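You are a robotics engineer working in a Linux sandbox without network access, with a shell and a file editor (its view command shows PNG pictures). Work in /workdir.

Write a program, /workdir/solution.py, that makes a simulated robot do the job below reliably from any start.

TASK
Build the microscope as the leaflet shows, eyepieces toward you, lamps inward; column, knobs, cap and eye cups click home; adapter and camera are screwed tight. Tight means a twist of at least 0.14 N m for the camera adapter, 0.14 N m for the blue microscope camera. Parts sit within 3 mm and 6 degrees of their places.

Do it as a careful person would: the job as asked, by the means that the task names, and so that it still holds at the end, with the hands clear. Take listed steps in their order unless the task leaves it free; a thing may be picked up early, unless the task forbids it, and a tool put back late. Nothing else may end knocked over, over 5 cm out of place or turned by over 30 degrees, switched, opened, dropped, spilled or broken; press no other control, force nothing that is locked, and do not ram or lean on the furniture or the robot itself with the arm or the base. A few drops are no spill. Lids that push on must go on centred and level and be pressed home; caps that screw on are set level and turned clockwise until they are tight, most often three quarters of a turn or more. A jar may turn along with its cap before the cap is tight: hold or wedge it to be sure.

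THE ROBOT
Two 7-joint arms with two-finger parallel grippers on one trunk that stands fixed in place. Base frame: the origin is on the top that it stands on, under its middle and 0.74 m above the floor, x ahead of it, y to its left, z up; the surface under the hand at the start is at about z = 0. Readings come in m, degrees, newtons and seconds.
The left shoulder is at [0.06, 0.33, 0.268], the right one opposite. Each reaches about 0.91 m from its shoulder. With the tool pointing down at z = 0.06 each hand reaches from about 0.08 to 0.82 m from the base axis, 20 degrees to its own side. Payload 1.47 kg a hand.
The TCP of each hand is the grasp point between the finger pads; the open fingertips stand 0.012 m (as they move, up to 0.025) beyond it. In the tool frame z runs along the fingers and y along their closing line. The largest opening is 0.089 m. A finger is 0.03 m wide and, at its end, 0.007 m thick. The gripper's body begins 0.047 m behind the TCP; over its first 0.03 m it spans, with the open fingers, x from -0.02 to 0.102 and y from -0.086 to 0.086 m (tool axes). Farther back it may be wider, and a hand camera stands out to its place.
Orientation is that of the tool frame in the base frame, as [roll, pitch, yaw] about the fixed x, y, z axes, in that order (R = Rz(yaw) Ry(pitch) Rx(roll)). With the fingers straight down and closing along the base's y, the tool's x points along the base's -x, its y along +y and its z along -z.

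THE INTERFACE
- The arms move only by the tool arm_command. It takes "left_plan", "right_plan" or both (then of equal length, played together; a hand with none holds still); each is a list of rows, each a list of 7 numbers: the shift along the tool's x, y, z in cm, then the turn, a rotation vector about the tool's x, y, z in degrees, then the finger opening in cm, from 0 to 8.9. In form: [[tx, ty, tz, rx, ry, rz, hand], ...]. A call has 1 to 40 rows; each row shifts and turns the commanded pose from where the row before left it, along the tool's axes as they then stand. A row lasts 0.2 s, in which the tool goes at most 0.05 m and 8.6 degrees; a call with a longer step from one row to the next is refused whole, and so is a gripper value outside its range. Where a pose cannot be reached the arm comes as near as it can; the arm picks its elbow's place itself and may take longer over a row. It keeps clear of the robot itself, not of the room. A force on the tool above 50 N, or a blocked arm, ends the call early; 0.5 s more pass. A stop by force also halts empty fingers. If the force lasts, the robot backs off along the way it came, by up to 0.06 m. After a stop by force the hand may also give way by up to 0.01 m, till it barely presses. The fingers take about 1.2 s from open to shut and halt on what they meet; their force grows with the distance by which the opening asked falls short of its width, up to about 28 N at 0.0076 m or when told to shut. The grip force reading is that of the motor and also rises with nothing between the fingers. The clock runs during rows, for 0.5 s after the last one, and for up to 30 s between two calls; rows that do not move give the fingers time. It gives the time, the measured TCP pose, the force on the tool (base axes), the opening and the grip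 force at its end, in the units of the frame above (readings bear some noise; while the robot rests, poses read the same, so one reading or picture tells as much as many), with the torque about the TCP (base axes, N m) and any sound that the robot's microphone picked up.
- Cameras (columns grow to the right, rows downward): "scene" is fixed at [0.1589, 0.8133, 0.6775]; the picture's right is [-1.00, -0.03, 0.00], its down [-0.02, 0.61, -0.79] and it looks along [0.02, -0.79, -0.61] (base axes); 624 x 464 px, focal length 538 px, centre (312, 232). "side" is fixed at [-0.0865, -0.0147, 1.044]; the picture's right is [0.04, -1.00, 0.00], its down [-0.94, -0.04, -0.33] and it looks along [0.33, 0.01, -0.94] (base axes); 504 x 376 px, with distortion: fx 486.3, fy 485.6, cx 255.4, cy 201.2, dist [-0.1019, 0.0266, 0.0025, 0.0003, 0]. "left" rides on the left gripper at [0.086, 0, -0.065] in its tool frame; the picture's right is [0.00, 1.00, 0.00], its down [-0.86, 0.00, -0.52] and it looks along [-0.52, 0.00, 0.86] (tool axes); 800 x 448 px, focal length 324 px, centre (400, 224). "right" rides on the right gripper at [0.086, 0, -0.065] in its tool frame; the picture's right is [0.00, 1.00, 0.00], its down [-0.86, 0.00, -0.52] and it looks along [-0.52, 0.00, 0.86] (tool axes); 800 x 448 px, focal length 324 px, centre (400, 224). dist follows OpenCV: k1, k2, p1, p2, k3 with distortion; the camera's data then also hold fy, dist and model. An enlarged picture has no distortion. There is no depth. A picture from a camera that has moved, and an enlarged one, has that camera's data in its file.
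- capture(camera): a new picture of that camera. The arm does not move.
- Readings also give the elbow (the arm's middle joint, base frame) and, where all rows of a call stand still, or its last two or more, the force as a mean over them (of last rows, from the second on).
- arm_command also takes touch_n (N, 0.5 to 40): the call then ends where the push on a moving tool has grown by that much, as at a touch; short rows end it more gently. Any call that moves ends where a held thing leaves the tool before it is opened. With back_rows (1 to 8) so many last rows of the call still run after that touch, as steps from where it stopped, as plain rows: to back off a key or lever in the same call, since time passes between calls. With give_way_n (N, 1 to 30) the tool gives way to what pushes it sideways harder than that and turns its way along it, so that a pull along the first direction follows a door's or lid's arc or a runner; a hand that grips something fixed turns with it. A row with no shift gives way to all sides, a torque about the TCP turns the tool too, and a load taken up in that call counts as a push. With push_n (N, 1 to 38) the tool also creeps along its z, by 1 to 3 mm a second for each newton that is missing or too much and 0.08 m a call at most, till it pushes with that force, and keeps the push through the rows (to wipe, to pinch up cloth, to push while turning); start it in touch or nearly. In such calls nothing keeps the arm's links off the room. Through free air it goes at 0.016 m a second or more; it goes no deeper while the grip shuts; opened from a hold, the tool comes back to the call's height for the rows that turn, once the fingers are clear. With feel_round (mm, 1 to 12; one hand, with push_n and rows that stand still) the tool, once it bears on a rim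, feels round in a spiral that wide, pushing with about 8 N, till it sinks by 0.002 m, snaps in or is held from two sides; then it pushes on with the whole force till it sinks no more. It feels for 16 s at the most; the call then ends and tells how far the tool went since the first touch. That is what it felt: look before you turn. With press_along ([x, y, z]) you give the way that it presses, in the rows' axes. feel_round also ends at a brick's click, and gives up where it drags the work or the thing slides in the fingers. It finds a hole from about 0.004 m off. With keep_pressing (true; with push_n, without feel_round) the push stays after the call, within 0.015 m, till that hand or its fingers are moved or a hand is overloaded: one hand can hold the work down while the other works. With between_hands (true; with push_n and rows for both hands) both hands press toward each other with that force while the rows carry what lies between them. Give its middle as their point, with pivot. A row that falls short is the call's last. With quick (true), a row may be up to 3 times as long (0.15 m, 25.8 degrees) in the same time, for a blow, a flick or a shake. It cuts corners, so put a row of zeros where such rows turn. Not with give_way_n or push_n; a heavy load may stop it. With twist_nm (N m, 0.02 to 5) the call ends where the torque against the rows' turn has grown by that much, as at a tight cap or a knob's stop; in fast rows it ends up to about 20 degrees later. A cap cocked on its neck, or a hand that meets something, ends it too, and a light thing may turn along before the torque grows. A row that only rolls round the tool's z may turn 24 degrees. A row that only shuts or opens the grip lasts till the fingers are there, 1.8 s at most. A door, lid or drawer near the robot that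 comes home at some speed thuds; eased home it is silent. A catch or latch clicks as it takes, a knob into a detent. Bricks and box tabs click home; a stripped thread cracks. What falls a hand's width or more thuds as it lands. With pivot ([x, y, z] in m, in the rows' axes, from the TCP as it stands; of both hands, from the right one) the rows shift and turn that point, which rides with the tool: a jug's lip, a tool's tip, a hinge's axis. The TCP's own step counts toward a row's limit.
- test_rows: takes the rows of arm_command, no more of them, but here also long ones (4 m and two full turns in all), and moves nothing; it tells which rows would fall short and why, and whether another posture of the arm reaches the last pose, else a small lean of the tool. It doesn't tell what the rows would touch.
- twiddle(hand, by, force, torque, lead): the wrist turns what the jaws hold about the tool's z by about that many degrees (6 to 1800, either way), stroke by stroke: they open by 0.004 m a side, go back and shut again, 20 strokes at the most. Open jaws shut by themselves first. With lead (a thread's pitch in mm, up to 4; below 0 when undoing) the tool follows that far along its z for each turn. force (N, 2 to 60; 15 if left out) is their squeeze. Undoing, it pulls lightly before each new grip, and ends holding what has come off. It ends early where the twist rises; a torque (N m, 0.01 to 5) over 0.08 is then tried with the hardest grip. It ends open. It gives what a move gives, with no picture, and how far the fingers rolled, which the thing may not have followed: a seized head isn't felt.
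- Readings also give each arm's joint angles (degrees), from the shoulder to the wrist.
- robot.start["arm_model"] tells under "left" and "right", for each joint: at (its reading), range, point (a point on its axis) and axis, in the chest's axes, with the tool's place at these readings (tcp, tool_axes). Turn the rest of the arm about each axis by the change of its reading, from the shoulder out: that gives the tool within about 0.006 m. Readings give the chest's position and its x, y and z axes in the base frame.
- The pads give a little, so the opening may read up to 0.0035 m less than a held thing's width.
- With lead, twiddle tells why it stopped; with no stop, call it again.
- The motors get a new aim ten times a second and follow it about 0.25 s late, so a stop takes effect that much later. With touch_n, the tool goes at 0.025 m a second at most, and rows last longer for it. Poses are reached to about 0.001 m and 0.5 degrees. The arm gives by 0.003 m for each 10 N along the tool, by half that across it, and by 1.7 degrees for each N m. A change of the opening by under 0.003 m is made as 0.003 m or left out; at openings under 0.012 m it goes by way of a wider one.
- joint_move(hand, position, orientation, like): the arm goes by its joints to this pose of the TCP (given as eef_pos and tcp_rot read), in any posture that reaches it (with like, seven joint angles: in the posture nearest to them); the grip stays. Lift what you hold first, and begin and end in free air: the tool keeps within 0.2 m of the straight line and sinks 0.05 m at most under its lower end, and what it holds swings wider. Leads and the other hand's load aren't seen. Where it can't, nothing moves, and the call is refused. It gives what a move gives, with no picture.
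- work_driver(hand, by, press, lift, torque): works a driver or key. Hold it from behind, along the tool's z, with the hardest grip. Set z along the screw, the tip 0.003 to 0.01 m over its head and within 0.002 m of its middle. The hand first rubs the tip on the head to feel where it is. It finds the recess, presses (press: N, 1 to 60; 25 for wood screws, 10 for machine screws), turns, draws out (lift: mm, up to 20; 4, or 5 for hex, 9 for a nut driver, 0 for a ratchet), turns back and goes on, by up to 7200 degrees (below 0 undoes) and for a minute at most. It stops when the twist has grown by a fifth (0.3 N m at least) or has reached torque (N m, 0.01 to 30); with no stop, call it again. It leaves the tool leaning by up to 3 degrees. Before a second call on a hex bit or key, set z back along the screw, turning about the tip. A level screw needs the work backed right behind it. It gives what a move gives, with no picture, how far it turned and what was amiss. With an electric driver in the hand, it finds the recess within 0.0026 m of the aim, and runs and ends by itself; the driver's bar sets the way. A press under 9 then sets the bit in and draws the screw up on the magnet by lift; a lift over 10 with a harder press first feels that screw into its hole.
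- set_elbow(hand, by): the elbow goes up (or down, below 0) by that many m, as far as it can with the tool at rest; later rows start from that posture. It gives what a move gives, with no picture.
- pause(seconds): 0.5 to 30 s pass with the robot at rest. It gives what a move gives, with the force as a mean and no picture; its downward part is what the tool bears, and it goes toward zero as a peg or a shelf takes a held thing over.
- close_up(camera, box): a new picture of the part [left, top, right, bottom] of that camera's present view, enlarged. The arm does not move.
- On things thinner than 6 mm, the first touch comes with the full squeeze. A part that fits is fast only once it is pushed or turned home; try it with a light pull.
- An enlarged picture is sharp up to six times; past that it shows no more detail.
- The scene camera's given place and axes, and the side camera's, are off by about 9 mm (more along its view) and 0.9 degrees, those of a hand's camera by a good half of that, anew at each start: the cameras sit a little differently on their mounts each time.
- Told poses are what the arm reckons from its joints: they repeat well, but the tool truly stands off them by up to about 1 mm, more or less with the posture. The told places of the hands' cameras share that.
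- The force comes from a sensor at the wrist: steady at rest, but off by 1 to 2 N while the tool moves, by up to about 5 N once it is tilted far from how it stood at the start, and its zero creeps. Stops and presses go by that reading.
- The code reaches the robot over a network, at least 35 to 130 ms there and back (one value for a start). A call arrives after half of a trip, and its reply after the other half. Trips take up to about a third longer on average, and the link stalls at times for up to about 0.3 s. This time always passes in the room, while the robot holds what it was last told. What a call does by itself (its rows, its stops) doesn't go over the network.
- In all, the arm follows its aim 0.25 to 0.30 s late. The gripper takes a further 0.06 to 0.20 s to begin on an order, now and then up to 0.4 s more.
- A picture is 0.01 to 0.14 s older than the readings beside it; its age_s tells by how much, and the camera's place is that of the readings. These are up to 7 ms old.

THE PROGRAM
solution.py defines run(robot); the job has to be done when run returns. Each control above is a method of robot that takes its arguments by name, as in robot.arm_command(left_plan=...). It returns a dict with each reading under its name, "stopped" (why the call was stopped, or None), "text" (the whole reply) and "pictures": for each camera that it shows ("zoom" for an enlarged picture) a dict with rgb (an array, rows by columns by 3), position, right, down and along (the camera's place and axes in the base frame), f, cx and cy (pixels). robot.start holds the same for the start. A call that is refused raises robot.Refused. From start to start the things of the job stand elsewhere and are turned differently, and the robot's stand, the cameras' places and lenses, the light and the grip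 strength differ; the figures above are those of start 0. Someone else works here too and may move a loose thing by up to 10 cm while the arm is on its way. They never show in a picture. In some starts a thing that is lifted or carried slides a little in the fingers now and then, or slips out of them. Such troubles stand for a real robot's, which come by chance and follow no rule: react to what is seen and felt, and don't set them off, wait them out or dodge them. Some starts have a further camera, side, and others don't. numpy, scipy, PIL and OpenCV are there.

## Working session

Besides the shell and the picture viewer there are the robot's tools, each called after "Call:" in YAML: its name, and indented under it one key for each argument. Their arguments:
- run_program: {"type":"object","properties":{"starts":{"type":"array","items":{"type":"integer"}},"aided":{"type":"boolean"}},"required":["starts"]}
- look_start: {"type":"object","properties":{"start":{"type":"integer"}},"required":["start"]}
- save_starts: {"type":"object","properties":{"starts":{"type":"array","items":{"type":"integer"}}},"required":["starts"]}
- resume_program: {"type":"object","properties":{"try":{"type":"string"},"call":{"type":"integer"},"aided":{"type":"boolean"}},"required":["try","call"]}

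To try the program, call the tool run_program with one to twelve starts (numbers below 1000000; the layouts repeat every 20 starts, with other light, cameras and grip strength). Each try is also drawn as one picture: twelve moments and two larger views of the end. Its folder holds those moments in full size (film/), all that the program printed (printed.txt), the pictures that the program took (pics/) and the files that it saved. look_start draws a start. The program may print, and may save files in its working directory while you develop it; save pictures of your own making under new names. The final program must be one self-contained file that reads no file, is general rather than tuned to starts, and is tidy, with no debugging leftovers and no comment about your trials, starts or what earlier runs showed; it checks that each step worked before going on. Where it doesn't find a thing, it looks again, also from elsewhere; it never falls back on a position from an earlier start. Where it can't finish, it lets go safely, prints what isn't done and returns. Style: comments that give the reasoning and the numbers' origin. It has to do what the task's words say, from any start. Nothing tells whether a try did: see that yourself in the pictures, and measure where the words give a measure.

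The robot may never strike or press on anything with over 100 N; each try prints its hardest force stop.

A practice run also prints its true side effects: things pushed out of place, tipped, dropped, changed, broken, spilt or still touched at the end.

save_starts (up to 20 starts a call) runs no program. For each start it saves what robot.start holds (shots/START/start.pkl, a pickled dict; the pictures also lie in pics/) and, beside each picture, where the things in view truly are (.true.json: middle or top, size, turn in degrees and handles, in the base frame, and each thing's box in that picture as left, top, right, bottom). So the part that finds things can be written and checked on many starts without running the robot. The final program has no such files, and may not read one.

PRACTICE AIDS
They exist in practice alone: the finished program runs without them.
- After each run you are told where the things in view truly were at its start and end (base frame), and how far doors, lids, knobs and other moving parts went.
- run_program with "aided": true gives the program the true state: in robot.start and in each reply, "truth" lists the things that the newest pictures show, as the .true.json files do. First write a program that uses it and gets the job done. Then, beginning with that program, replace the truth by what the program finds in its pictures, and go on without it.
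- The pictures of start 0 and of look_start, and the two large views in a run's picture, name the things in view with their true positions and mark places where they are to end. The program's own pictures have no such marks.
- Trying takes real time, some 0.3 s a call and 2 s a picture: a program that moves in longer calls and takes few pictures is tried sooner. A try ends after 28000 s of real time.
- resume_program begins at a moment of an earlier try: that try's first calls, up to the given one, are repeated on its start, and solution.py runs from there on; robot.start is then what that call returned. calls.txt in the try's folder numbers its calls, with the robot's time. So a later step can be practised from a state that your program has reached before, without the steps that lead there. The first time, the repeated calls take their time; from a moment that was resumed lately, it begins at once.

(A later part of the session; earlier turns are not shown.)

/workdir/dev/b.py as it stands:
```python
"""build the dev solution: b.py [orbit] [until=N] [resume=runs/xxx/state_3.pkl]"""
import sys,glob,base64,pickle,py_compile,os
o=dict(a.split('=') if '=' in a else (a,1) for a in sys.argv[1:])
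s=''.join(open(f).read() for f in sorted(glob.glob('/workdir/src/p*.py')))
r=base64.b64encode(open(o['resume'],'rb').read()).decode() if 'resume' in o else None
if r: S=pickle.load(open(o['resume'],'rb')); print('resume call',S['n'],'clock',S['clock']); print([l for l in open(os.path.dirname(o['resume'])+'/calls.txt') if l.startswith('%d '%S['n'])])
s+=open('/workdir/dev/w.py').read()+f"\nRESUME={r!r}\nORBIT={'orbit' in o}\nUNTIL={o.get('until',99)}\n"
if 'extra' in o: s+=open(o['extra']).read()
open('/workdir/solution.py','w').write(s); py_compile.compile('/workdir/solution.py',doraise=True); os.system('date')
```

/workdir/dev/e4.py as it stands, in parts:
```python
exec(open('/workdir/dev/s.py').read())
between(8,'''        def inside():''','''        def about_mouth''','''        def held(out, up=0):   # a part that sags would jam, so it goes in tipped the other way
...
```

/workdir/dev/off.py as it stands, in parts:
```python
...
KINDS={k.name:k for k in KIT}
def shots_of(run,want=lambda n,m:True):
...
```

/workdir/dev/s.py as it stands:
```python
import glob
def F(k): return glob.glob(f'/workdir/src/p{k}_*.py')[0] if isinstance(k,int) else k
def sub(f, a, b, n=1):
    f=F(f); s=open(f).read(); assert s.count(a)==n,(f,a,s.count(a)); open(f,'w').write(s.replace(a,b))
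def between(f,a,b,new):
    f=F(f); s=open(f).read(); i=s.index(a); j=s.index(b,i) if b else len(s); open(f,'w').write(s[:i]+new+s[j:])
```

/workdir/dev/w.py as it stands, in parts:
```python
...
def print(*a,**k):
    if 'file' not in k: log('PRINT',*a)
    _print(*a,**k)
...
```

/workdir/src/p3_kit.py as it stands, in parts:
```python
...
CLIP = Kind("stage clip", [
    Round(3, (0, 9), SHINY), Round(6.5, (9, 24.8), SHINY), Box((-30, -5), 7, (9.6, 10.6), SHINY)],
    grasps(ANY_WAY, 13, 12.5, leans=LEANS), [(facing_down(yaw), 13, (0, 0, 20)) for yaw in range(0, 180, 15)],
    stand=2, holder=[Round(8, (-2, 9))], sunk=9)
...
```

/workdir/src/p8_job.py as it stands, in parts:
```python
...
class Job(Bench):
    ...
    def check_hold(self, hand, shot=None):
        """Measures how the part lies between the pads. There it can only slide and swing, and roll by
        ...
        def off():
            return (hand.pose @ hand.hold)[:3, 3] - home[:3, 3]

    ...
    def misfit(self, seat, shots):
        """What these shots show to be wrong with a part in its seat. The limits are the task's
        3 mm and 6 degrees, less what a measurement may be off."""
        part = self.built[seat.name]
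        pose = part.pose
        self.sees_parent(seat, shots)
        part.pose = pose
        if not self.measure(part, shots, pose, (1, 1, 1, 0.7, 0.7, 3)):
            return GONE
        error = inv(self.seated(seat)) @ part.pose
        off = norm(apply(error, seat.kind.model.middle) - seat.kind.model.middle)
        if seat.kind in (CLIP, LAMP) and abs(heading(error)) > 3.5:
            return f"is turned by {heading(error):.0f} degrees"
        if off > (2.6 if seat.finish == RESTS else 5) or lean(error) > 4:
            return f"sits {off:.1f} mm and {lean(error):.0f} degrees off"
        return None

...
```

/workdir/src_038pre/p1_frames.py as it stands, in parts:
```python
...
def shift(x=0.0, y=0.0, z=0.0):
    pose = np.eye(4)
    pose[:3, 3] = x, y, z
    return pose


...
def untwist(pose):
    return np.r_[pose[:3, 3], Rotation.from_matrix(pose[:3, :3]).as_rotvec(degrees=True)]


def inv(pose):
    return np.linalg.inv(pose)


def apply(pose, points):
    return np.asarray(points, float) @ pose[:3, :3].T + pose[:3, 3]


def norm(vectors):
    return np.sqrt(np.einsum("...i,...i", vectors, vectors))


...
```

```bash
cd /workdir; cat > dev/t_hold.py <<'EOF'
exec(open('/workdir/dev/off.py').read())
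for f in('p7_bench','p8_job'): exec(open(f'/workdir/src/{f}.py').read())
names=sys.argv[1].split(',')
for run in sys.argv[2:]:
    for s in shots_of(run,lambda n,m:m['held'] and m['held'][0] in names and any(f[0]==m['held'][0] for f in m['fits'])):
        J=type('J',(),dict(bodies=lambda self,s=s:[(KINDS[k].model,p) for k,p in s.m['things']]))(); h=s.hand; h0=s.m['held'][1]; o=[]; k=h.part.kind
        r0=k.rolls
        for r in ((None,shift(z=17)) if k is CLIP else (None,r0) if r0 is not None else (None,)):
            k.rolls=r; h.hold=h0; t=time.time(); m=Job.check_hold(J,h,s); o.append('%.2f %s %.1fs'%(m,untwist(inv(h0)@h.hold).round(1),time.time()-t))
        k.rolls=r0
        print(s.name,*o,sep=' | ')
EOF
python3 dev/t_hold.py "stage clip,spot lamp" 037_start1 037_start2 037_start10 037_start12; grep -h "FIT" runs/037_start{1,2,10,12}/log.txt | awk '{print}' | cut -c1-90 | awk '$1<330' | head -30
```

```text
0371 137 right clip | 0.91 [-2.3 -1.4 -0.9 -0.  -0.1  0. ] 0.1s | 0.88 [-0.2 -0.4  0.1 -0.1  0.1 -3.8] 0.1s
0371 164 left clip | 0.88 [-0.2  0.5  0.2  0.2  0.1 -0. ] 0.0s | 0.88 [-0.2  0.5  0.2  0.1 -0.1 -4. ] 0.1s
0371 537 left lamp | 0.95 [-0.6  1.  -0.5  0.7  0.3  0.1] 0.1s | 0.95 [-0.2  1.3 -0.3  1.   0.2  0.7] 0.2s
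0371 567 right lamp | 0.54 [-0.5  0.   0.2  0.   0.1  0. ] 0.8s | 0.92 [-0.7  4.7  0.3  3.6  0.2  2.5] 0.1s
0371 610 right lamp | 0.17 [0.  0.9 0.  0.2 0.1 0. ] 0.6s | 0.17 [-1.1 -4.1  0.3 -2.7  0.5 -1.9] 0.9s
0371 766 right lamp | 0.84 [-0.8  0.2  0.1  0.2  0.3 -0. ] 0.6s | 0.84 [-0.8  0.3  0.1  0.3  0.4  0.1] 0.6s
0371 787 right lamp | 0.70 [-0.5  0.  -0.2 -0.   0.2  0. ] 0.6s | 0.70 [-0.4  0.  -0.2 -0.   0.2  0. ] 0.7s
0372 80 right clip | 0.89 [-3.8 -1.6 -2.  -0.4  1.  -0.1] 0.1s | 0.89 [-3.3 -1.4 -1.8 -0.1  0.5  3.8] 0.1s
0372 128 left clip | 0.81 [-0.4  0.1  0.1  0.1  0.2 -0. ] 0.6s | 0.91 [-5.5  0.2 -1.6  0.   4.  -0.2] 0.5s
0372 580 left lamp | 0.82 [-0.1  0.4 -0.1  0.2  0.   0. ] 1.1s | 0.87 [-0.2  0.6 -0.2  0.5  0.1  0.3] 0.2s
0372 606 right lamp | 0.44 [-0.5 -0.   0.1  0.   0.2  0. ] 1.1s | 0.76 [-1.2 -5.1  0.1 -3.8  0.5 -2.6] 1.3s
03710 81 right clip | 0.95 [-0.4 -0.2  0.1 -0.2  0.3 -0. ] 0.0s | 0.95 [-0.4 -0.1  0.1 -0.1  0.2 -4. ] 0.1s
03710 105 left clip | 0.93 [-0.4 -0.1 -0.1 -0.1  0.4  0. ] 0.0s | 0.93 [-0.3 -0.1 -0.1 -0.1  0.3  0. ] 0.1s
03710 313 left lamp | 0.87 [-0.6  0.1  0.1  0.   0.2  0. ] 0.0s | 0.87 [-0.6  0.1  0.1  0.1  0.2  0.1] 0.2s
03710 339 right lamp | 0.46 [-0.7  0.2 -0.1  0.1  0.4  0. ] 1.1s | 0.87 [-1.1 -4.3 -0.  -3.3  0.5 -2.3] 0.2s
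03710 400 right lamp | 0.37 [-0.7  0.1 -0.5  0.   0.5  0. ] 1.1s | 0.79 [-1.1 -5.  -0.3 -3.8  0.6 -2.6] 1.2s
03710 449 right lamp | 0.84 [ 0.2  0.4 -0.6  0.1  0.   0. ] 0.7s | 0.84 [ 0.2  0.4 -0.6  0.1  0.  -0.1] 0.7s
03710 483 right lamp | 0.80 [ 4.3 -0.1 -0.8 -0.1 -2.9  0. ] 0.5s | 0.82 [ 5.3 -0.1 -0.3 -0.1 -3.9  0. ] 0.6s
03712 81 right clip | 0.90 [-0.3 -0.3  0.1 -0.2  0.2  0. ] 0.0s | 0.95 [-0.2 -0.3  0.1 -0.2  0.1  2.6] 0.1s
03712 105 left clip | 0.85 [-0.   0.4 -0.2  0.2  0.  -0. ] 0.0s | 0.88 [-0.   0.3 -0.2  0.1  0.1 -0. ] 0.1s
03712 317 left lamp | 0.88 [-0.1  0.2 -0.2  0.1 -0.   0. ] 0.0s | 0.89 [-0.1  0.3 -0.2  0.2 -0.   0.2] 0.1s
03712 347 right lamp | 0.93 [-0.2  0.3  0.1  0.2 -0.   0. ] 0.0s | 0.93 [-0.2  0.4  0.1  0.3  0.   0.2] 0.1s
122 FIT None [-0.5  0.4 -0.5 -0.1 -0.4  0. ] 
151 FIT None [-0.6 -0.4 -0.7 -0.2 -0.2 -0.8] 
174 FIT None [ 0.1 -0.1  0.3 -0.2 -0.4  1.2] 
200 FIT None [ 0.2  0.1  1.9 -0.  -0.  -0.3] 
225 FIT None [-0.   1.5  1.  -0.1  0.  -0.2] 
290 FIT sits 3.0 mm and 1 degrees off [-0.7  0.1  1.9  0.   0.1  0.2] 
292 FIT sits 3.7 mm and 1 degrees off [-0.2  0.3  2.9  0.  -0.1  0.5] 
66 FIT None [-0.7  0.3 -0.3 -0.6 -1.   0.1] 
115 FIT None [-0.1 -0.1 -0.3  0.  -0.1 -2.3] 
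163 FIT None [-0.1  0.4  0.4  0.  -0.7  0.7] 
189 FIT None [ 0.1 -0.   1.1 -0.1 -0.1 -0. ] 
214 FIT None [-0.3 -0.2  1.4 -0.5  0.2  0.1] 
66 FIT None [ 0.2 -0.6  0.3 -0.1  0.1  0. ] 
91 FIT None [ 0.4  0.3  0.2 -0.1  0.1  0.2] 
115 FIT None [-0.2 -0.   0.2 -0.4 -0.4  0.6] 
141 FIT None [ 0.8 -0.1  1.4 -0.  -0.3  0.2] 
167 FIT None [ 0.6 -0.2  1.  -0.   0.4 -0.1] 
195 FIT sits 3.8 mm and 1 degrees off [ 3.1 -0.1 -0.3 -0.1  0.6 -0. ] 
197 FIT None [-0.7 -0.1 -0.9 -0.2  1.1  0.2] 
222 FIT None [ 0.4 -0.4 -2.4 -0.   1.1  1.3] 
246 FIT None [ 0.3  0.2 -1.9  0.  -0.  -2.4] 
298 FIT None [ 0.  -0.4  3.1  0.6  0.2  0. ] 
323 FIT None [ 0.2  0.2  0.7  0.1 -0.9 -0.4] 
66 FIT None [ 0.3  1.   0.7 -0.5  0.6  0.1] 
91 FIT None [-0.1  0.2 -0.3 -0.2 -0.2  0.2] 
115 FIT None [ 0.1  0.2  0.1 -0.  -0.4  1.3] 
145 FIT None [ 0.6 -0.   1.  -0.  -0.2  0.2] 
170 FIT None [ 1.   0.   1.  -0.   0.2  0.2] 
198 FIT sits 4.0 mm and 0 degrees off [ 3.1 -0.7  1.7 -0.  -0.4 -0. ] 
200 FIT None [-0.4  0.1  1.7  0.2 -0.4  0.6] 
```

```bash
cd /workdir; cat > dev/e5.py <<'EOF'
exec(open('/workdir/dev/s.py').read())
sub(8,'''        off = norm(apply(error, seat.kind.model.middle) - seat.kind.model.middle)
''','''        # Its depth was felt as it went in, and a picture from along its way tells that less well.
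        off = norm((apply(error, seat.kind.model.middle) - seat.kind.model.middle) * (1 - 0.4 * seat.kind.way))
''')
EOF
python3 dev/e5.py; cat > solution.py <<'EOF'
import time
def run(robot):
    a=time.time()
    for _ in range(12): robot.capture(camera='left')
    print('wall',round(a%10000),round(time.time()%10000))
EOF
```

```text
(no output)
```

Call:
run_program:
  starts: [0,1,2,3]

```text
start 0: the program ran to its end; ended at 2 s after 12 calls; force stops 0; side effects: none; picture: runs/038_start0/film.png
truly, at the start (base frame, m): stage plate middle [0.199, 0.269, 0.009], turned -99.0 degrees; stage clip middle [0.203, 0.335, 0.019], turned -90.0 degrees; stage clip middle [0.203, 0.39, 0.019], turned -90.0 degrees; spot lamp middle [0.272, -0.158, 0.045], turned -90.0 degrees; spot lamp middle [0.272, -0.224, 0.045], turned -90.0 degrees; height spacer middle [0.272, 0.239, 0.025], turned -91.0 degrees; focus arm middle [0.34, 0.314, 0.026], turned -90.0 degrees; objective lens middle [0.381, -0.056, 0.03], turned -87.0 degrees; microscope head middle [0.379, -0.178, 0.056], turned -90.0 degrees; eyepiece middle [0.198, -0.148, 0.03], turned -90.0 degrees; eyepiece middle [0.198, -0.214, 0.03], turned -90.0 degrees; microscope column middle [0.37, 0.402, 0.093], turned -90.0 degrees; focus knob middle [0.19, -0.075, 0.021], turned 0.0 degrees; focus knob middle [0.256, -0.065, 0.021], turned 0.0 degrees; column cap middle [0.348, 0.223, 0.011], turned -83.0 degrees; rubber eye cup middle [0.209, -0.273, 0.013], turned -88.0 degrees
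truly, at the end (base frame, m): stage plate middle [0.199, 0.269, 0.009], turned -99.0 degrees; stage clip middle [0.203, 0.335, 0.019], turned -90.0 degrees; stage clip middle [0.203, 0.39, 0.019], turned -90.0 degrees; spot lamp middle [0.272, -0.158, 0.045], turned -90.0 degrees; spot lamp middle [0.272, -0.224, 0.045], turned -90.0 degrees; height spacer middle [0.272, 0.239, 0.025], turned -91.0 degrees; focus arm middle [0.34, 0.314, 0.026], turned -90.0 degrees; objective lens middle [0.381, -0.056, 0.03], turned -87.0 degrees; microscope head middle [0.379, -0.178, 0.056], turned -90.0 degrees; eyepiece middle [0.198, -0.148, 0.03], turned -90.0 degrees; eyepiece middle [0.198, -0.214, 0.03], turned -90.0 degrees; microscope column middle [0.37, 0.402, 0.093], turned -90.0 degrees; focus knob middle [0.19, -0.075, 0.021], turned 0.0 degrees; focus knob middle [0.256, -0.065, 0.021], turned 0.0 degrees; column cap middle [0.348, 0.223, 0.011], turned -83.0 degrees; rubber eye cup middle [0.209, -0.273, 0.013], turned -88.0 degrees
wall 1828 1837

start 1: the program ran to its end; ended at 1 s after 12 calls; force stops 0; side effects: none; picture: runs/038_start1/film.png
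truly, at the start (base frame, m): stage plate middle [0.211, 0.248, 0.009], turned -90.0 degrees; stage clip middle [0.203, 0.335, 0.019], turned -90.0 degrees; stage clip middle [0.203, 0.39, 0.019], turned -90.0 degrees; spot lamp middle [0.272, -0.158, 0.045], turned -90.0 degrees; spot lamp middle [0.272, -0.224, 0.045], turned -90.0 degrees; height spacer middle [0.283, 0.237, 0.025], turned -74.0 degrees; focus arm middle [0.34, 0.314, 0.026], turned -90.0 degrees; objective lens middle [0.381, -0.051, 0.03], turned -90.0 degrees; microscope head middle [0.379, -0.178, 0.056], turned -90.0 degrees; eyepiece middle [0.198, -0.148, 0.03], turned -90.0 degrees; eyepiece middle [0.198, -0.214, 0.03], turned -90.0 degrees; microscope column middle [0.37, 0.402, 0.093], turned -90.0 degrees; focus knob middle [0.19, -0.075, 0.021], turned 0.0 degrees; focus knob middle [0.256, -0.065, 0.021], turned 0.0 degrees; column cap middle [0.364, 0.221, 0.011], turned -92.0 degrees; rubber eye cup middle [0.217, -0.287, 0.013], turned -93.0 degrees
truly, at the end (base frame, m): stage plate middle [0.211, 0.248, 0.009], turned -90.0 degrees; stage clip middle [0.203, 0.335, 0.019], turned -90.0 degrees; stage clip middle [0.203, 0.39, 0.019], turned -90.0 degrees; spot lamp middle [0.272, -0.158, 0.045], turned -90.0 degrees; spot lamp middle [0.272, -0.224, 0.045], turned -90.0 degrees; height spacer middle [0.283, 0.237, 0.025], turned -74.0 degrees; focus arm middle [0.34, 0.314, 0.026], turned -90.0 degrees; objective lens middle [0.381, -0.051, 0.03], turned -90.0 degrees; microscope head middle [0.379, -0.178, 0.056], turned -90.0 degrees; eyepiece middle [0.198, -0.148, 0.03], turned -90.0 degrees; eyepiece middle [0.198, -0.214, 0.03], turned -90.0 degrees; microscope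 column middle [0.37, 0.402, 0.093], turned -90.0 degrees; focus knob middle [0.19, -0.075, 0.021], turned 0.0 degrees; focus knob middle [0.256, -0.065, 0.021], turned 0.0 degrees; column cap middle [0.364, 0.221, 0.011], turned -92.0 degrees; rubber eye cup middle [0.217, -0.287, 0.013], turned -93.0 degrees
wall 1827 1836

start 2: the program ran to its end; ended at 1 s after 12 calls; force stops 0; side effects: none; picture: runs/038_start2/film.png
truly, at the start (base frame, m): stage plate middle [0.205, 0.25, 0.009], turned -90.0 degrees; stage clip middle [0.203, 0.335, 0.019], turned -90.0 degrees; stage clip middle [0.203, 0.39, 0.019], turned -90.0 degrees; spot lamp middle [0.272, -0.158, 0.045], turned -90.0 degrees; spot lamp middle [0.272, -0.224, 0.045], turned -90.0 degrees; height spacer middle [0.268, 0.243, 0.025], turned -93.0 degrees; focus arm middle [0.34, 0.314, 0.026], turned -90.0 degrees; objective lens middle [0.387, -0.062, 0.03], turned -93.0 degrees; microscope head middle [0.379, -0.178, 0.056], turned -90.0 degrees; eyepiece middle [0.198, -0.148, 0.03], turned -90.0 degrees; eyepiece middle [0.198, -0.214, 0.03], turned -90.0 degrees; microscope column middle [0.37, 0.402, 0.093], turned -90.0 degrees; focus knob middle [0.19, -0.075, 0.021], turned 0.0 degrees; focus knob middle [0.256, -0.065, 0.021], turned 0.0 degrees; column cap middle [0.351, 0.241, 0.011], turned -76.0 degrees; rubber eye cup middle [0.198, -0.292, 0.013], turned -90.0 degrees
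truly, at the end (base frame, m): stage plate middle [0.205, 0.25, 0.009], turned -90.0 degrees; stage clip middle [0.203, 0.335, 0.019], turned -90.0 degrees; stage clip middle [0.203, 0.39, 0.019], turned -90.0 degrees; spot lamp middle [0.272, -0.158, 0.045], turned -90.0 degrees; spot lamp middle [0.272, -0.224, 0.045], turned -90.0 degrees; height spacer middle [0.268, 0.243, 0.025], turned -93.0 degrees; focus arm middle [0.34, 0.314, 0.026], turned -90.0 degrees; objective lens middle [0.387, -0.062, 0.03], turned -93.0 degrees; microscope head middle [0.379, -0.178, 0.056], turned -90.0 degrees; eyepiece middle [0.198, -0.148, 0.03], turned -90.0 degrees; eyepiece middle [0.198, -0.214, 0.03], turned -90.0 degrees; microscope column middle [0.37, 0.402, 0.093], turned -90.0 degrees; focus knob middle [0.19, -0.075, 0.021], turned 0.0 degrees; focus knob middle [0.256, -0.065, 0.021], turned 0.0 degrees; column cap middle [0.351, 0.241, 0.011], turned -76.0 degrees; rubber eye cup middle [0.198, -0.292, 0.013], turned -90.0 degrees
wall 1828 1837

start 3: the program ran to its end; ended at 1 s after 12 calls; force stops 0; side effects: none; picture: runs/038_start3/film.png
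truly, at the start (base frame, m): stage plate middle [0.203, 0.263, 0.009], turned -75.0 degrees; stage clip middle [0.203, 0.335, 0.019], turned -90.0 degrees; stage clip middle [0.203, 0.39, 0.019], turned -90.0 degrees; spot lamp middle [0.272, -0.158, 0.045], turned -90.0 degrees; spot lamp middle [0.272, -0.224, 0.045], turned -90.0 degrees; height spacer middle [0.307, 0.234, 0.025], turned -103.0 degrees; focus arm middle [0.34, 0.314, 0.026], turned -90.0 degrees; objective lens middle [0.39, -0.073, 0.03], turned -91.0 degrees; microscope head middle [0.379, -0.178, 0.056], turned -90.0 degrees; eyepiece middle [0.198, -0.148, 0.03], turned -90.0 degrees; eyepiece middle [0.198, -0.214, 0.03], turned -90.0 degrees; microscope column middle [0.37, 0.402, 0.093], turned -90.0 degrees; focus knob middle [0.19, -0.075, 0.021], turned 0.0 degrees; focus knob middle [0.256, -0.065, 0.021], turned 0.0 degrees; column cap middle [0.374, 0.231, 0.011], turned -101.0 degrees; rubber eye cup middle [0.198, -0.292, 0.013], turned -90.0 degrees
truly, at the end (base frame, m): stage plate middle [0.203, 0.263, 0.009], turned -75.0 degrees; stage clip middle [0.203, 0.335, 0.019], turned -90.0 degrees; stage clip middle [0.203, 0.39, 0.019], turned -90.0 degrees; spot lamp middle [0.272, -0.158, 0.045], turned -90.0 degrees; spot lamp middle [0.272, -0.224, 0.045], turned -90.0 degrees; height spacer middle [0.307, 0.234, 0.025], turned -103.0 degrees; focus arm middle [0.34, 0.314, 0.026], turned -90.0 degrees; objective lens middle [0.39, -0.073, 0.03], turned -91.0 degrees; microscope head middle [0.379, -0.178, 0.056], turned -90.0 degrees; eyepiece middle [0.198, -0.148, 0.03], turned -90.0 degrees; eyepiece middle [0.198, -0.214, 0.03], turned -90.0 degrees; microscope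 column middle [0.37, 0.402, 0.093], turned -90.0 degrees; focus knob middle [0.19, -0.075, 0.021], turned 0.0 degrees; focus knob middle [0.256, -0.065, 0.021], turned 0.0 degrees; column cap middle [0.374, 0.231, 0.011], turned -101.0 degrees; rubber eye cup middle [0.198, -0.292, 0.013], turned -90.0 degrees
wall 1827 1836
```

Call:
run_program:
  starts: [4,5]

```text
start 4: the program ran to its end; ended at 2 s after 12 calls; force stops 0; side effects: none; picture: runs/039_start4/film.png
truly, at the start (base frame, m): stage plate middle [0.198, 0.255, 0.009], turned -84.0 degrees; stage clip middle [0.203, 0.335, 0.019], turned -90.0 degrees; stage clip middle [0.203, 0.39, 0.019], turned -90.0 degrees; spot lamp middle [0.272, -0.158, 0.045], turned -90.0 degrees; spot lamp middle [0.272, -0.224, 0.045], turned -90.0 degrees; height spacer middle [0.288, 0.24, 0.025], turned -88.0 degrees; focus arm middle [0.34, 0.314, 0.026], turned -90.0 degrees; objective lens middle [0.386, -0.082, 0.03], turned -89.0 degrees; microscope head middle [0.379, -0.178, 0.056], turned -90.0 degrees; eyepiece middle [0.198, -0.148, 0.03], turned -90.0 degrees; eyepiece middle [0.198, -0.214, 0.03], turned -90.0 degrees; microscope column middle [0.37, 0.402, 0.093], turned -90.0 degrees; focus knob middle [0.19, -0.075, 0.021], turned 0.0 degrees; focus knob middle [0.256, -0.065, 0.021], turned 0.0 degrees; column cap middle [0.353, 0.225, 0.011], turned -69.0 degrees; rubber eye cup middle [0.198, -0.292, 0.013], turned -90.0 degrees
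truly, at the end (base frame, m): stage plate middle [0.198, 0.255, 0.009], turned -84.0 degrees; stage clip middle [0.203, 0.335, 0.019], turned -90.0 degrees; stage clip middle [0.203, 0.39, 0.019], turned -90.0 degrees; spot lamp middle [0.272, -0.158, 0.045], turned -90.0 degrees; spot lamp middle [0.272, -0.224, 0.045], turned -90.0 degrees; height spacer middle [0.288, 0.24, 0.025], turned -88.0 degrees; focus arm middle [0.34, 0.314, 0.026], turned -90.0 degrees; objective lens middle [0.386, -0.082, 0.03], turned -89.0 degrees; microscope head middle [0.379, -0.178, 0.056], turned -90.0 degrees; eyepiece middle [0.198, -0.148, 0.03], turned -90.0 degrees; eyepiece middle [0.198, -0.214, 0.03], turned -90.0 degrees; microscope column middle [0.37, 0.402, 0.093], turned -90.0 degrees; focus knob middle [0.19, -0.075, 0.021], turned 0.0 degrees; focus knob middle [0.256, -0.065, 0.021], turned 0.0 degrees; column cap middle [0.353, 0.225, 0.011], turned -69.0 degrees; rubber eye cup middle [0.198, -0.292, 0.013], turned -90.0 degrees
wall 1864 1872

start 5: the program ran to its end; ended at 1 s after 12 calls; force stops 0; side effects: none; picture: runs/039_start5/film.png
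truly, at the start (base frame, m): stage plate middle [0.199, 0.256, 0.009], turned -98.0 degrees; stage clip middle [0.203, 0.335, 0.019], turned -90.0 degrees; stage clip middle [0.203, 0.39, 0.019], turned -90.0 degrees; spot lamp middle [0.272, -0.158, 0.045], turned -90.0 degrees; spot lamp middle [0.272, -0.224, 0.045], turned -90.0 degrees; height spacer middle [0.3, 0.232, 0.025], turned -63.0 degrees; focus arm middle [0.34, 0.314, 0.026], turned -90.0 degrees; objective lens middle [0.388, -0.052, 0.03], turned -96.0 degrees; microscope head middle [0.379, -0.178, 0.056], turned -90.0 degrees; eyepiece middle [0.198, -0.148, 0.03], turned -90.0 degrees; eyepiece middle [0.198, -0.214, 0.03], turned -90.0 degrees; microscope column middle [0.37, 0.402, 0.093], turned -90.0 degrees; focus knob middle [0.19, -0.075, 0.021], turned 0.0 degrees; focus knob middle [0.256, -0.065, 0.021], turned 0.0 degrees; column cap middle [0.373, 0.247, 0.011], turned -92.0 degrees; rubber eye cup middle [0.204, -0.28, 0.013], turned -86.0 degrees
truly, at the end (base frame, m): stage plate middle [0.199, 0.256, 0.009], turned -98.0 degrees; stage clip middle [0.203, 0.335, 0.019], turned -90.0 degrees; stage clip middle [0.203, 0.39, 0.019], turned -90.0 degrees; spot lamp middle [0.272, -0.158, 0.045], turned -90.0 degrees; spot lamp middle [0.272, -0.224, 0.045], turned -90.0 degrees; height spacer middle [0.3, 0.232, 0.025], turned -63.0 degrees; focus arm middle [0.34, 0.314, 0.026], turned -90.0 degrees; objective lens middle [0.388, -0.052, 0.03], turned -96.0 degrees; microscope head middle [0.379, -0.178, 0.056], turned -90.0 degrees; eyepiece middle [0.198, -0.148, 0.03], turned -90.0 degrees; eyepiece middle [0.198, -0.214, 0.03], turned -90.0 degrees; microscope column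 middle [0.37, 0.402, 0.093], turned -90.0 degrees; focus knob middle [0.19, -0.075, 0.021], turned 0.0 degrees; focus knob middle [0.256, -0.065, 0.021], turned 0.0 degrees; column cap middle [0.373, 0.247, 0.011], turned -92.0 degrees; rubber eye cup middle [0.204, -0.28, 0.013], turned -86.0 degrees
wall 1864 1872
```

```bash
cd /workdir; python3 dev/b.py; rm -rf src_040; cp -r src src_040
```

```text
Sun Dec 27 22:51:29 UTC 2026
```

Call:
run_program:
  starts: [1,2,10,27]

```text
start 1: the program ran to its end; ended at 1658 s after 898 calls; force stops 0; side effects: none; picture: runs/040_start1/film.png
truly, at the start (base frame, m): stage plate middle [0.211, 0.248, 0.009], turned -90.0 degrees; stage clip middle [0.203, 0.335, 0.019], turned -90.0 degrees; stage clip middle [0.203, 0.39, 0.019], turned -90.0 degrees; spot lamp middle [0.272, -0.158, 0.045], turned -90.0 degrees; spot lamp middle [0.272, -0.224, 0.045], turned -90.0 degrees; height spacer middle [0.283, 0.237, 0.025], turned -74.0 degrees; focus arm middle [0.34, 0.314, 0.026], turned -90.0 degrees; objective lens middle [0.381, -0.051, 0.03], turned -90.0 degrees; microscope head middle [0.379, -0.178, 0.056], turned -90.0 degrees; eyepiece middle [0.198, -0.148, 0.03], turned -90.0 degrees; eyepiece middle [0.198, -0.214, 0.03], turned -90.0 degrees; microscope column middle [0.37, 0.402, 0.093], turned -90.0 degrees; focus knob middle [0.19, -0.075, 0.021], turned 0.0 degrees; focus knob middle [0.256, -0.065, 0.021], turned 0.0 degrees; column cap middle [0.364, 0.221, 0.011], turned -92.0 degrees; rubber eye cup middle [0.217, -0.287, 0.013], turned -93.0 degrees
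truly, at the end (base frame, m): stage plate middle [0.263, 0.09, 0.029], turned -90.0 degrees; stage clip middle [0.291, 0.117, 0.038], turned -55.0 degrees; stage clip middle [0.291, 0.064, 0.038], turned -128.0 degrees; spot lamp middle [0.257, 0.148, 0.065], turned -90.0 degrees; spot lamp middle [0.256, 0.033, 0.065], turned 90.0 degrees; height spacer middle [0.376, 0.09, 0.071], turned -90.0 degrees; focus arm middle [0.312, 0.09, 0.113], turned -90.0 degrees; objective lens middle [0.263, 0.09, 0.119], turned -119.0 degrees; microscope head middle [0.251, 0.09, 0.173], turned -90.0 degrees; eyepiece middle [0.209, 0.121, 0.217], turned 179.0 degrees; eyepiece middle [0.209, 0.059, 0.217], turned -145.0 degrees; microscope column middle [0.375, 0.09, 0.113], turned -90.0 degrees; focus knob middle [0.345, 0.059, 0.114], turned 180.0 degrees; focus knob middle [0.345, 0.121, 0.114], turned 180.0 degrees; column cap middle [0.375, 0.09, 0.201], turned -90.0 degrees; rubber eye cup middle [0.194, 0.06, 0.239], turned -93.0 degrees
done ['snap', 'snap', 'snap', 'snap', 'pop', 'snap', 'snap', 'snap'] []

start 2: the program ran to its end; ended at 696 s after 236 calls; force stops 0; side effects: none; picture: runs/040_start2/film.png
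truly, at the start (base frame, m): stage plate middle [0.205, 0.25, 0.009], turned -90.0 degrees; stage clip middle [0.203, 0.335, 0.019], turned -90.0 degrees; stage clip middle [0.203, 0.39, 0.019], turned -90.0 degrees; spot lamp middle [0.272, -0.158, 0.045], turned -90.0 degrees; spot lamp middle [0.272, -0.224, 0.045], turned -90.0 degrees; height spacer middle [0.268, 0.243, 0.025], turned -93.0 degrees; focus arm middle [0.34, 0.314, 0.026], turned -90.0 degrees; objective lens middle [0.387, -0.062, 0.03], turned -93.0 degrees; microscope head middle [0.379, -0.178, 0.056], turned -90.0 degrees; eyepiece middle [0.198, -0.148, 0.03], turned -90.0 degrees; eyepiece middle [0.198, -0.214, 0.03], turned -90.0 degrees; microscope column middle [0.37, 0.402, 0.093], turned -90.0 degrees; focus knob middle [0.19, -0.075, 0.021], turned 0.0 degrees; focus knob middle [0.256, -0.065, 0.021], turned 0.0 degrees; column cap middle [0.351, 0.241, 0.011], turned -76.0 degrees; rubber eye cup middle [0.198, -0.292, 0.013], turned -90.0 degrees
truly, at the end (base frame, m): stage plate middle [0.26, 0.09, 0.029], turned -90.0 degrees; stage clip middle [0.288, 0.117, 0.038], turned -50.0 degrees; stage clip middle [0.289, 0.063, 0.038], turned -130.0 degrees; spot lamp middle [0.272, -0.158, 0.045], turned -90.0 degrees; spot lamp middle [0.272, -0.224, 0.045], turned -90.0 degrees; height spacer middle [0.268, 0.243, 0.025], turned -93.0 degrees; focus arm middle [0.34, 0.314, 0.026], turned -90.0 degrees; objective lens middle [0.387, -0.062, 0.03], turned -93.0 degrees; microscope head middle [0.379, -0.178, 0.056], turned -90.0 degrees; eyepiece middle [0.198, -0.148, 0.03], turned -90.0 degrees; eyepiece middle [0.198, -0.214, 0.03], turned -90.0 degrees; microscope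 column middle [0.37, 0.402, 0.093], turned -90.0 degrees; focus knob middle [0.19, -0.075, 0.021], turned 0.0 degrees; focus knob middle [0.256, -0.065, 0.021], turned 0.0 degrees; column cap middle [0.351, 0.241, 0.011], turned -76.0 degrees; rubber eye cup middle [0.198, -0.292, 0.013], turned -90.0 degrees
The left clip: it slipped in the fingers.
The left clip: it isn't where it was seen.
The left clip: the fingers closed to 0 mm instead of 13.
The left clip: it isn't where it was seen.
The left clip: it isn't where it was seen.
The left clip: the hand met something on its way down.
The left clip: the hand met something on its way down.
The left clip: it isn't where it was seen.
FAILED left clip Failure("the left clip couldn't be fitted in 8 tries")

start 10: the program ran to its end; ended at 1910 s after 1045 calls; force stops 0; side effects: none; picture: runs/040_start10/film.png
truly, at the start (base frame, m): stage plate middle [0.196, 0.255, 0.009], turned -85.0 degrees; stage clip middle [0.203, 0.335, 0.019], turned -90.0 degrees; stage clip middle [0.203, 0.39, 0.019], turned -90.0 degrees; spot lamp middle [0.272, -0.158, 0.045], turned -90.0 degrees; spot lamp middle [0.272, -0.224, 0.045], turned -90.0 degrees; height spacer middle [0.297, 0.224, 0.025], turned -79.0 degrees; focus arm middle [0.34, 0.314, 0.026], turned -90.0 degrees; objective lens middle [0.39, -0.058, 0.03], turned -90.0 degrees; microscope head middle [0.379, -0.178, 0.056], turned -90.0 degrees; eyepiece middle [0.198, -0.148, 0.03], turned -90.0 degrees; eyepiece middle [0.198, -0.214, 0.03], turned -90.0 degrees; microscope column middle [0.37, 0.402, 0.093], turned -90.0 degrees; focus knob middle [0.19, -0.075, 0.021], turned 0.0 degrees; focus knob middle [0.256, -0.065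, 0.021], turned 0.0 degrees; column cap middle [0.376, 0.238, 0.011], turned -77.0 degrees; rubber eye cup middle [0.204, -0.266, 0.013], turned -94.0 degrees
truly, at the end (base frame, m): stage plate middle [0.263, 0.09, 0.029], turned -82.0 degrees; stage clip middle [0.291, 0.118, 0.038], turned -55.0 degrees; stage clip middle [0.291, 0.064, 0.038], turned -126.0 degrees; spot lamp middle [0.257, 0.149, 0.065], turned -90.0 degrees; spot lamp middle [0.257, 0.032, 0.065], turned 90.0 degrees; height spacer middle [0.376, 0.09, 0.071], turned 90.0 degrees; focus arm middle [0.313, 0.09, 0.113], turned -90.0 degrees; objective lens middle [0.263, 0.091, 0.119], turned -122.0 degrees; microscope head middle [0.252, 0.091, 0.173], turned -90.0 degrees; eyepiece middle [0.21, 0.121, 0.217], turned -175.0 degrees; eyepiece middle [0.21, 0.06, 0.217], turned -117.0 degrees; microscope column middle [0.376, 0.09, 0.113], turned -90.0 degrees; focus knob middle [0.346, 0.059, 0.114], turned 180.0 degrees; focus knob middle [0.346, 0.122, 0.114], turned 180.0 degrees; column cap middle [0.376, 0.09, 0.201], turned -90.0 degrees; rubber eye cup middle [0.194, 0.06, 0.239], turned 164.0 degrees
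The column: the left hand fell 12 mm short.
The column cap: it ends 16 mm from home.
The column cap: it ends 19 mm from home.
done ['snap', 'snap', 'snap', 'snap', 'snap', 'snap'] []

start 27: the program ran to its end; ended at 1734 s after 893 calls; force stops 0; side effects: none; picture: runs/040_start27/film.png
truly, at the start (base frame, m): stage plate middle [0.212, 0.252, 0.009], turned -92.0 degrees; stage clip middle [0.203, 0.335, 0.019], turned -90.0 degrees; stage clip middle [0.203, 0.39, 0.019], turned -90.0 degrees; spot lamp middle [0.272, -0.158, 0.045], turned -90.0 degrees; spot lamp middle [0.272, -0.224, 0.045], turned -90.0 degrees; height spacer middle [0.29, 0.225, 0.025], turned -99.0 degrees; focus arm middle [0.34, 0.314, 0.026], turned -90.0 degrees; objective lens middle [0.39, -0.058, 0.03], turned -90.0 degrees; microscope head middle [0.379, -0.178, 0.056], turned -90.0 degrees; eyepiece middle [0.198, -0.148, 0.03], turned -90.0 degrees; eyepiece middle [0.198, -0.214, 0.03], turned -90.0 degrees; microscope column middle [0.37, 0.402, 0.093], turned -90.0 degrees; focus knob middle [0.19, -0.075, 0.021], turned 0.0 degrees; focus knob middle [0.256, -0.065, 0.021], turned 0.0 degrees; column cap middle [0.402, 0.233, 0.011], turned -92.0 degrees; rubber eye cup middle [0.2, -0.281, 0.013], turned -98.0 degrees
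truly, at the end (base frame, m): stage plate middle [0.262, 0.09, 0.029], turned -91.0 degrees; stage clip middle [0.29, 0.117, 0.038], turned -54.0 degrees; stage clip middle [0.29, 0.063, 0.038], turned -124.0 degrees; spot lamp middle [0.256, 0.147, 0.065], turned -90.0 degrees; spot lamp middle [0.255, 0.032, 0.065], turned 90.0 degrees; height spacer middle [0.375, 0.09, 0.071], turned 90.0 degrees; focus arm middle [0.311, 0.09, 0.113], turned -90.0 degrees; objective lens middle [0.262, 0.09, 0.119], turned -121.0 degrees; microscope head middle [0.25, 0.09, 0.173], turned -89.0 degrees; eyepiece middle [0.199, -0.148, 0.03], turned -89.0 degrees; eyepiece middle [0.198, -0.214, 0.03], turned -90.0 degrees; microscope column middle [0.374, 0.09, 0.113], turned -90.0 degrees; focus knob middle [0.344, 0.059, 0.114], turned 180.0 degrees; focus knob middle [0.344, 0.121, 0.114], turned -180.0 degrees; column cap middle [0.374, 0.09, 0.201], turned -89.0 degrees; rubber eye cup middle [0.2, -0.281, 0.013], turned -98.0 degrees
The left eyepiece: the left hand fell 20 mm short.
The left eyepiece: the left hand fell 23 mm short.
The left eyepiece: the left hand fell 22 mm short.
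The left eyepiece: the left hand fell 22 mm short.
The left eyepiece: the left hand fell 22 mm short.
The left eyepiece: the left hand fell 9 mm short.
The left eyepiece: the left hand fell 22 mm short.
The left eyepiece: the left hand fell 20 mm short.
FAILED left eyepiece Failure("the left eyepiece couldn't be fitted in 8 tries")
```

```bash
cd /workdir; for r in 040_start1 040_start2 040_start10 040_start27; do python3 dev/ev.py $r | cut -c1-200 | head -50; done
```

```text
## 040_start1
0@63: search 6 calls [-0.1 0.1 14.8]->[-0.7 -0.2 1.9]
1@80: hold 0.75/0.91 [-2.1 -0.   3.5  0.   1.9 -0. ]
1@100: search 19 calls [-0.4 -0.3 20.]->[-1.3 -0.6 -0.1]
2@124: search 6 calls [0.2 -0.2 20.3]->[0.3 -0.6 0.8]
3@141: hold 0.57/0.79 [-0.2  0.3  1.6  0.2  0.7  0. ]
3@148: search 6 calls [0.2 0. 36.9]->[0.1 -0.2 3.4]
4@167: hold 0.64/0.94 [-1.7 -0.1  0.3  0.   2.5  0.1]
4@176: search 8 calls [0. -0.2 163.5]->[0.3 1.3 -0.7]
5@210: search 16 calls [-2.9 0.4 121.7]->[0.3 0.4 -0.9]
6@229: hold 0.48/0.98 [-0.7 -0.1  2.2  0.  -3.2  0. ]
6@236: search 6 calls [19.8 -0.4 0.5]->[-1.1 -0.2 -0.6]
7@253: hold 0.47/0.85 [-3.  -0.   1.1  0.   1.4  0. ]
7@262: search 8 calls [20.9 0. -0.2]->[-1.7 -0.3 -1.3]
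8@307: hold 0.84/0.95 [  1.7   0.1  -2.7   0.1 -20.5  -0. ]
8@313: hold 0.71/1.0 [ 1.6  0.1  4.5  0.  13.9 -0. ]
8@320: search 12 calls [0.4 -0. 19.4]->[0.4 0.2 0.7]
9@361: search 19 calls [0.5 0.1 29.]->[-0.5 -0.2 -0.1]
10@387: search 6 calls [0.1 0.2 28.4]->[-0.9 -0.5 -0.9]
11@425: search 6 calls [-0.7 0.6 44.7]->[0.1 -0.1 0.3]
12@455: search 6 calls [0.1 -0.5 33.2]->[-0.1 0.4 0.6]
15@687: search 6 calls [0.1 0.5 31.5]->[-0.1 0.7 1.3]
16@735: search 6 calls [0.1 -0.1 31.9]->[0.9 -0.2 0.4]
17@744: r heard: pop]
17@794: search 6 calls [0.5 -0.5 18.5]->[-0.2 0.6 1.4]
18@875: search 6 calls [0.1 0.7 18.2]->[-0.2 0.2 1.6]
18@898: done [snap, snap, snap, snap, pop, snap, snap, snap] []
## 040_start10
0@64: search 6 calls [-0.6 -0.3 15.3]->[0.5 -0.4 1.1]
1@89: search 6 calls [-0.2 -0.1 19.6]->[0.2 0.5 0.7]
2@112: search 6 calls [0.3 -0.6 19.7]->[-0.3 0.1 0.5]
3@137: search 6 calls [-0.3 0.1 37.5]->[-0.3 0. 0.9]
3@141: The column: the left hand fell 12 mm short.
4@164: search 7 calls [0.2 -0. 163.]->[-1.4 0.1 -0.6]
5@189: search 7 calls [-2.4 0.1 120.9]->[0.2 -0.3 -0.9]
6@206: hold 0.8/0.95 [-1.1  0.1  1.1 -0.  -1.4 -0. ]
6@213: search 6 calls [20.5 -0.5 0.3]->[0. -0.3 -0.1]
7@230: hold 0.68/0.96 [-1.3 -0.   1.3  0.  -1.7  0. ]
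7@237: search 6 calls [20.2 0.3 0.9]->[-0.5 -0.1 0.]
8@282: hold 0.79/0.92 [  1.6  -0.5   3.1   0.1 -12.9  -0. ]
8@291: hold 0.56/0.9 [  2.2   0.1   4.4  -0.1 -27.3   0. ]
8@325: hold 0.66/0.92 [ 3.8  0.  -4.3 -0.1 -0.1  0. ]
8@328: search 45 calls [-0.3 0.5 18.2]->[1. 0.6 16.4]
8@328: The column cap: it ends 16 mm from home.
8@336: hold 0.66/0.89 [-4.5  0.   4.9 -0.  -0.2 -0. ]
8@345: hold 0.68/0.83 [ 1.4 -0.1 -1.8  0.1  0.  -0.1]
8@377: hold 0.65/0.84 [ 2.4 -0.  -2.8 -0.   0.   0. ]
8@380: search 43 calls [0.1 0.4 19.3]->[-0.3 -0.2 18.6]
8@380: The column cap: it ends 19 mm from home.
8@386: hold 0.65/0.83 [-8.4 -0.2  1.   0.  44.7 -0. ]
## 040_start2
0@64: search 6 calls [-0.3 0. 15.4]->[0.2 -0.1 0.1]
1@89: search 6 calls [0.2 -0.3 20.]->[0.6 -0.3 -0.2]
2@114: l stopped in row 5 (left hand): the held thing left the tool; the commanded pose is now the 
2@114: search 7 calls [-0.3 0. 20.1]->[0.9 0. 15.8]
2@114: The left clip: it slipped in the fingers.
2@153: The left clip: it isnt where it was seen.
2@168: l stopped in row 1 (left hand): the held thing left the tool; the commanded pose is now the 
2@169: The left clip: the fingers closed to 0 mm instead of 13.
2@187: The left clip: it isnt where it was seen.
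2@213: The left clip: the hand met something on its way down.
2@235: The left clip: it isnt where it was seen.
log(=====,i,seat.name,real@236: FAILED left clip Failure("the left clip couldnt be fitted in 8 tries")
## 040_start27
0@63: search 6 calls [0.1 -0.4 15.2]->[-0.6 -0.3 1.5]
1@88: search 6 calls [-0.1 -0.5 19.8]->[0.8 -0.3 0.7]
2@105: hold 0.84/0.96 [-2.2  0.3  1.7 -0.2 -0.1  0.1]
2@146: l 0.0001, -0.0022, -0.0088], stopped in row 3 (left hand): it sank and bears again, or is he
2@147: search 41 calls [0.1 -0.4 19.4]->[-1.6 -1. -0.4]
3@177: search 11 calls [-0.4 -0.6 37.2]->[-0.6 -0.6 -0.4]
4@203: hold 0.8/0.94 [-1.1 -0.1 -0.1  0.1  1.4  0.1]
4@244: l -0.0037, -0.0015, -0.0242], stopped in row 3 (left hand): it sank and bears again, or is h
4@250: search 46 calls [0.2 0.2 163.1]->[-4.5 -1.1 0.7]
5@282: search 14 calls [-2.1 0. 121.5]->[0.3 -0.3 -0.2]
6@300: hold 0.72/0.92 [-0.1  0.1  1.5  0.  -2.5 -0. ]
6@307: search 6 calls [19.9 -0.5 -0.6]->[-0.5 -0.1 0.]
7@325: hold 0.7/0.98 [-1.2  0.   1.2  0.  -2.5  0. ]
7@334: search 8 calls [20.7 -0.1 0.5]->[-0.9 0.4 -0.9]
8@419: search 39 calls [0.8 0.2 19.]->[-0.4 1.1 1.9]
9@446: search 6 calls [0.1 -0.3 29.3]->[-0.2 -0.2 -0.5]
10@471: search 6 calls [-0.1 -0.7 29.]->[-0.8 0. -0.6]
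11@509: search 8 calls [0.4 -0. 43.6]->[0. 0.3 1.]
12@534: search 6 calls [0.2 0.1 33.1]->[-0.1 0.1 -0.4]
14@690: l heard: pop]
15@758: The left eyepiece: the left hand fell 20 mm short.
15@766: The left eyepiece: the left hand fell 23 mm short.
15@777: search 6 calls [-0.1 0.4 33.3]->[-0.7 0.2 0.2]
15@795: The left eyepiece: the left hand fell 22 mm short.
15@814: search 6 calls [0.9 0. 33.9]->[0.7 0.1 0.1]
15@832: The left eyepiece: the left hand fell 22 mm short.
15@840: The left eyepiece: the left hand fell 9 mm short.
15@851: search 6 calls [-0.3 -0.1 33.2]->[0.2 0.1 -0.]
15@869: The left eyepiece: the left hand fell 22 mm short.
15@877: The left eyepiece: the left hand fell 20 mm short.
15@890: search 8 calls [1. 0.6 33.1]->[-0.3 -0.5 0.2]
log(=====,i,seat.name,real@893: FAILED left eyepiece Failure("the left eyepiece couldnt be fitted in 8 tries")
## 040_start10
0@64: search 6 calls [-0.6 -0.3 15.3]->[0.5 -0.4 1.1]
1@89: search 6 calls [-0.2 -0.1 19.6]->[0.2 0.5 0.7]
2@112: search 6 calls [0.3 -0.6 19.7]->[-0.3 0.1 0.5]
3@137: search 6 calls [-0.3 0.1 37.5]->[-0.3 0. 0.9]
3@141: The column: the left hand fell 12 mm short.
4@164: search 7 calls [0.2 -0. 163.]->[-1.4 0.1 -0.6]
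5@189: search 7 calls [-2.4 0.1 120.9]->[0.2 -0.3 -0.9]
6@206: hold 0.8/0.95 [-1.1  0.1  1.1 -0.  -1.4 -0. ]
6@213: search 6 calls [20.5 -0.5 0.3]->[0. -0.3 -0.1]
7@230: hold 0.68/0.96 [-1.3 -0.   1.3  0.  -1.7  0. ]
7@237: search 6 calls [20.2 0.3 0.9]->[-0.5 -0.1 0.]
8@282: hold 0.79/0.92 [  1.6  -0.5   3.1   0.1 -12.9  -0. ]
8@291: hold 0.56/0.9 [  2.2   0.1   4.4  -0.1 -27.3   0. ]
8@325: hold 0.66/0.92 [ 3.8  0.  -4.3 -0.1 -0.1  0. ]
8@328: search 45 calls [-0.3 0.5 18.2]->[1. 0.6 16.4]
8@328: The column cap: it ends 16 mm from home.
8@336: hold 0.66/0.89 [-4.5  0.   4.9 -0.  -0.2 -0. ]
8@345: hold 0.68/0.83 [ 1.4 -0.1 -1.8  0.1  0.  -0.1]
8@377: hold 0.65/0.84 [ 2.4 -0.  -2.8 -0.   0.   0. ]
8@380: search 43 calls [0.1 0.4 19.3]->[-0.3 -0.2 18.6]
8@380: The column cap: it ends 19 mm from home.
8@386: hold 0.65/0.83 [-8.4 -0.2  1.   0.  44.7 -0. ]
8@431: search 44 calls [-0.3 -0.6 11.]->[-0.1 0.8 4.7]
8@468: search 19 calls [0.1 0.3 18.5]->[-0.1 0.5 1.6]
9@507: search 19 calls [-0.2 0.6 29.7]->[-0.9 -0.4 -0.5]
10@526: hold 0.8/0.85 [-0.6  0.1 -0.4  3.  -0.5 -2.2]
10@533: search 6 calls [0.9 -0.1 29.]->[0.6 0.2 -1.]
11@573: search 8 calls [-0.3 -0.6 44.3]->[-0.4 -0. -0.3]
12@599: search 6 calls [-0.8 -0.3 33.1]->[-0.2 -0. -0.1]
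15@821: hold 0.4/0.83 [ 0.1  0.1  4.2  0.  -3.  -0. ]
15@837: search 15 calls [0.2 0.2 32.1]->[-0.7 -0.4 0.5]
16@885: search 6 calls [-0.5 -0.5 32.1]->[0.5 -0.3 0.9]
17@935: search 6 calls [0. 0.4 18.2]->[0.3 -0.2 2.]
18@1020: search 6 calls [0. -0.3 18.3]->[0.3 0. 1.8]
18@1045: done [snap, snap, snap, snap, snap, snap] []
## 040_start27
0@63: search 6 calls [0.1 -0.4 15.2]->[-0.6 -0.3 1.5]
1@88: search 6 calls [-0.1 -0.5 19.8]->[0.8 -0.3 0.7]
2@105: hold 0.84/0.96 [-2.2  0.3  1.7 -0.2 -0.1  0.1]
2@146: l 0.0001, -0.0022, -0.0088], stopped in row 3 (left hand): it sank and bears again, or is he
2@147: search 41 calls [0.1 -0.4 19.4]->[-1.6 -1. -0.4]
3@177: search 11 calls [-0.4 -0.6 37.2]->[-0.6 -0.6 -0.4]
4@203: hold 0.8/0.94 [-1.1 -0.1 -0.1  0.1  1.4  0.1]
4@244: l -0.0037, -0.0015, -0.0242], stopped in row 3 (left hand): it sank and bears again, or is h
4@250: search 46 calls [0.2 0.2 163.1]->[-4.5 -1.1 0.7]
5@282: search 14 calls [-2.1 0. 121.5]->[0.3 -0.3 -0.2]
6@300: hold 0.72/0.92 [-0.1  0.1  1.5  0.  -2.5 -0. ]
6@307: search 6 calls [19.9 -0.5 -0.6]->[-0.5 -0.1 0.]
7@325: hold 0.7/0.98 [-1.2  0.   1.2  0.  -2.5  0. ]
7@334: search 8 calls [20.7 -0.1 0.5]->[-0.9 0.4 -0.9]
8@419: search 39 calls [0.8 0.2 19.]->[-0.4 1.1 1.9]
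9@446: search 6 calls [0.1 -0.3 29.3]->[-0.2 -0.2 -0.5]
10@471: search 6 calls [-0.1 -0.7 29.]->[-0.8 0. -0.6]
11@509: search 8 calls [0.4 -0. 43.6]->[0. 0.3 1.]
12@534: search 6 calls [0.2 0.1 33.1]->[-0.1 0.1 -0.4]
14@690: l heard: pop]
15@758: The left eyepiece: the left hand fell 20 mm short.
15@766: The left eyepiece: the left hand fell 23 mm short.
15@777: search 6 calls [-0.1 0.4 33.3]->[-0.7 0.2 0.2]
15@795: The left eyepiece: the left hand fell 22 mm short.
15@814: search 6 calls [0.9 0. 33.9]->[0.7 0.1 0.1]
15@832: The left eyepiece: the left hand fell 22 mm short.
15@840: The left eyepiece: the left hand fell 9 mm short.
15@851: search 6 calls [-0.3 -0.1 33.2]->[0.2 0.1 -0.]
15@869: The left eyepiece: the left hand fell 22 mm short.
15@877: The left eyepiece: the left hand fell 20 mm short.
15@890: search 8 calls [1. 0.6 33.1]->[-0.3 -0.5 0.2]
log(=====,i,seat.name,real@893: FAILED left eyepiece Failure("the left eyepiece couldnt be fitted in 8 tries")
```

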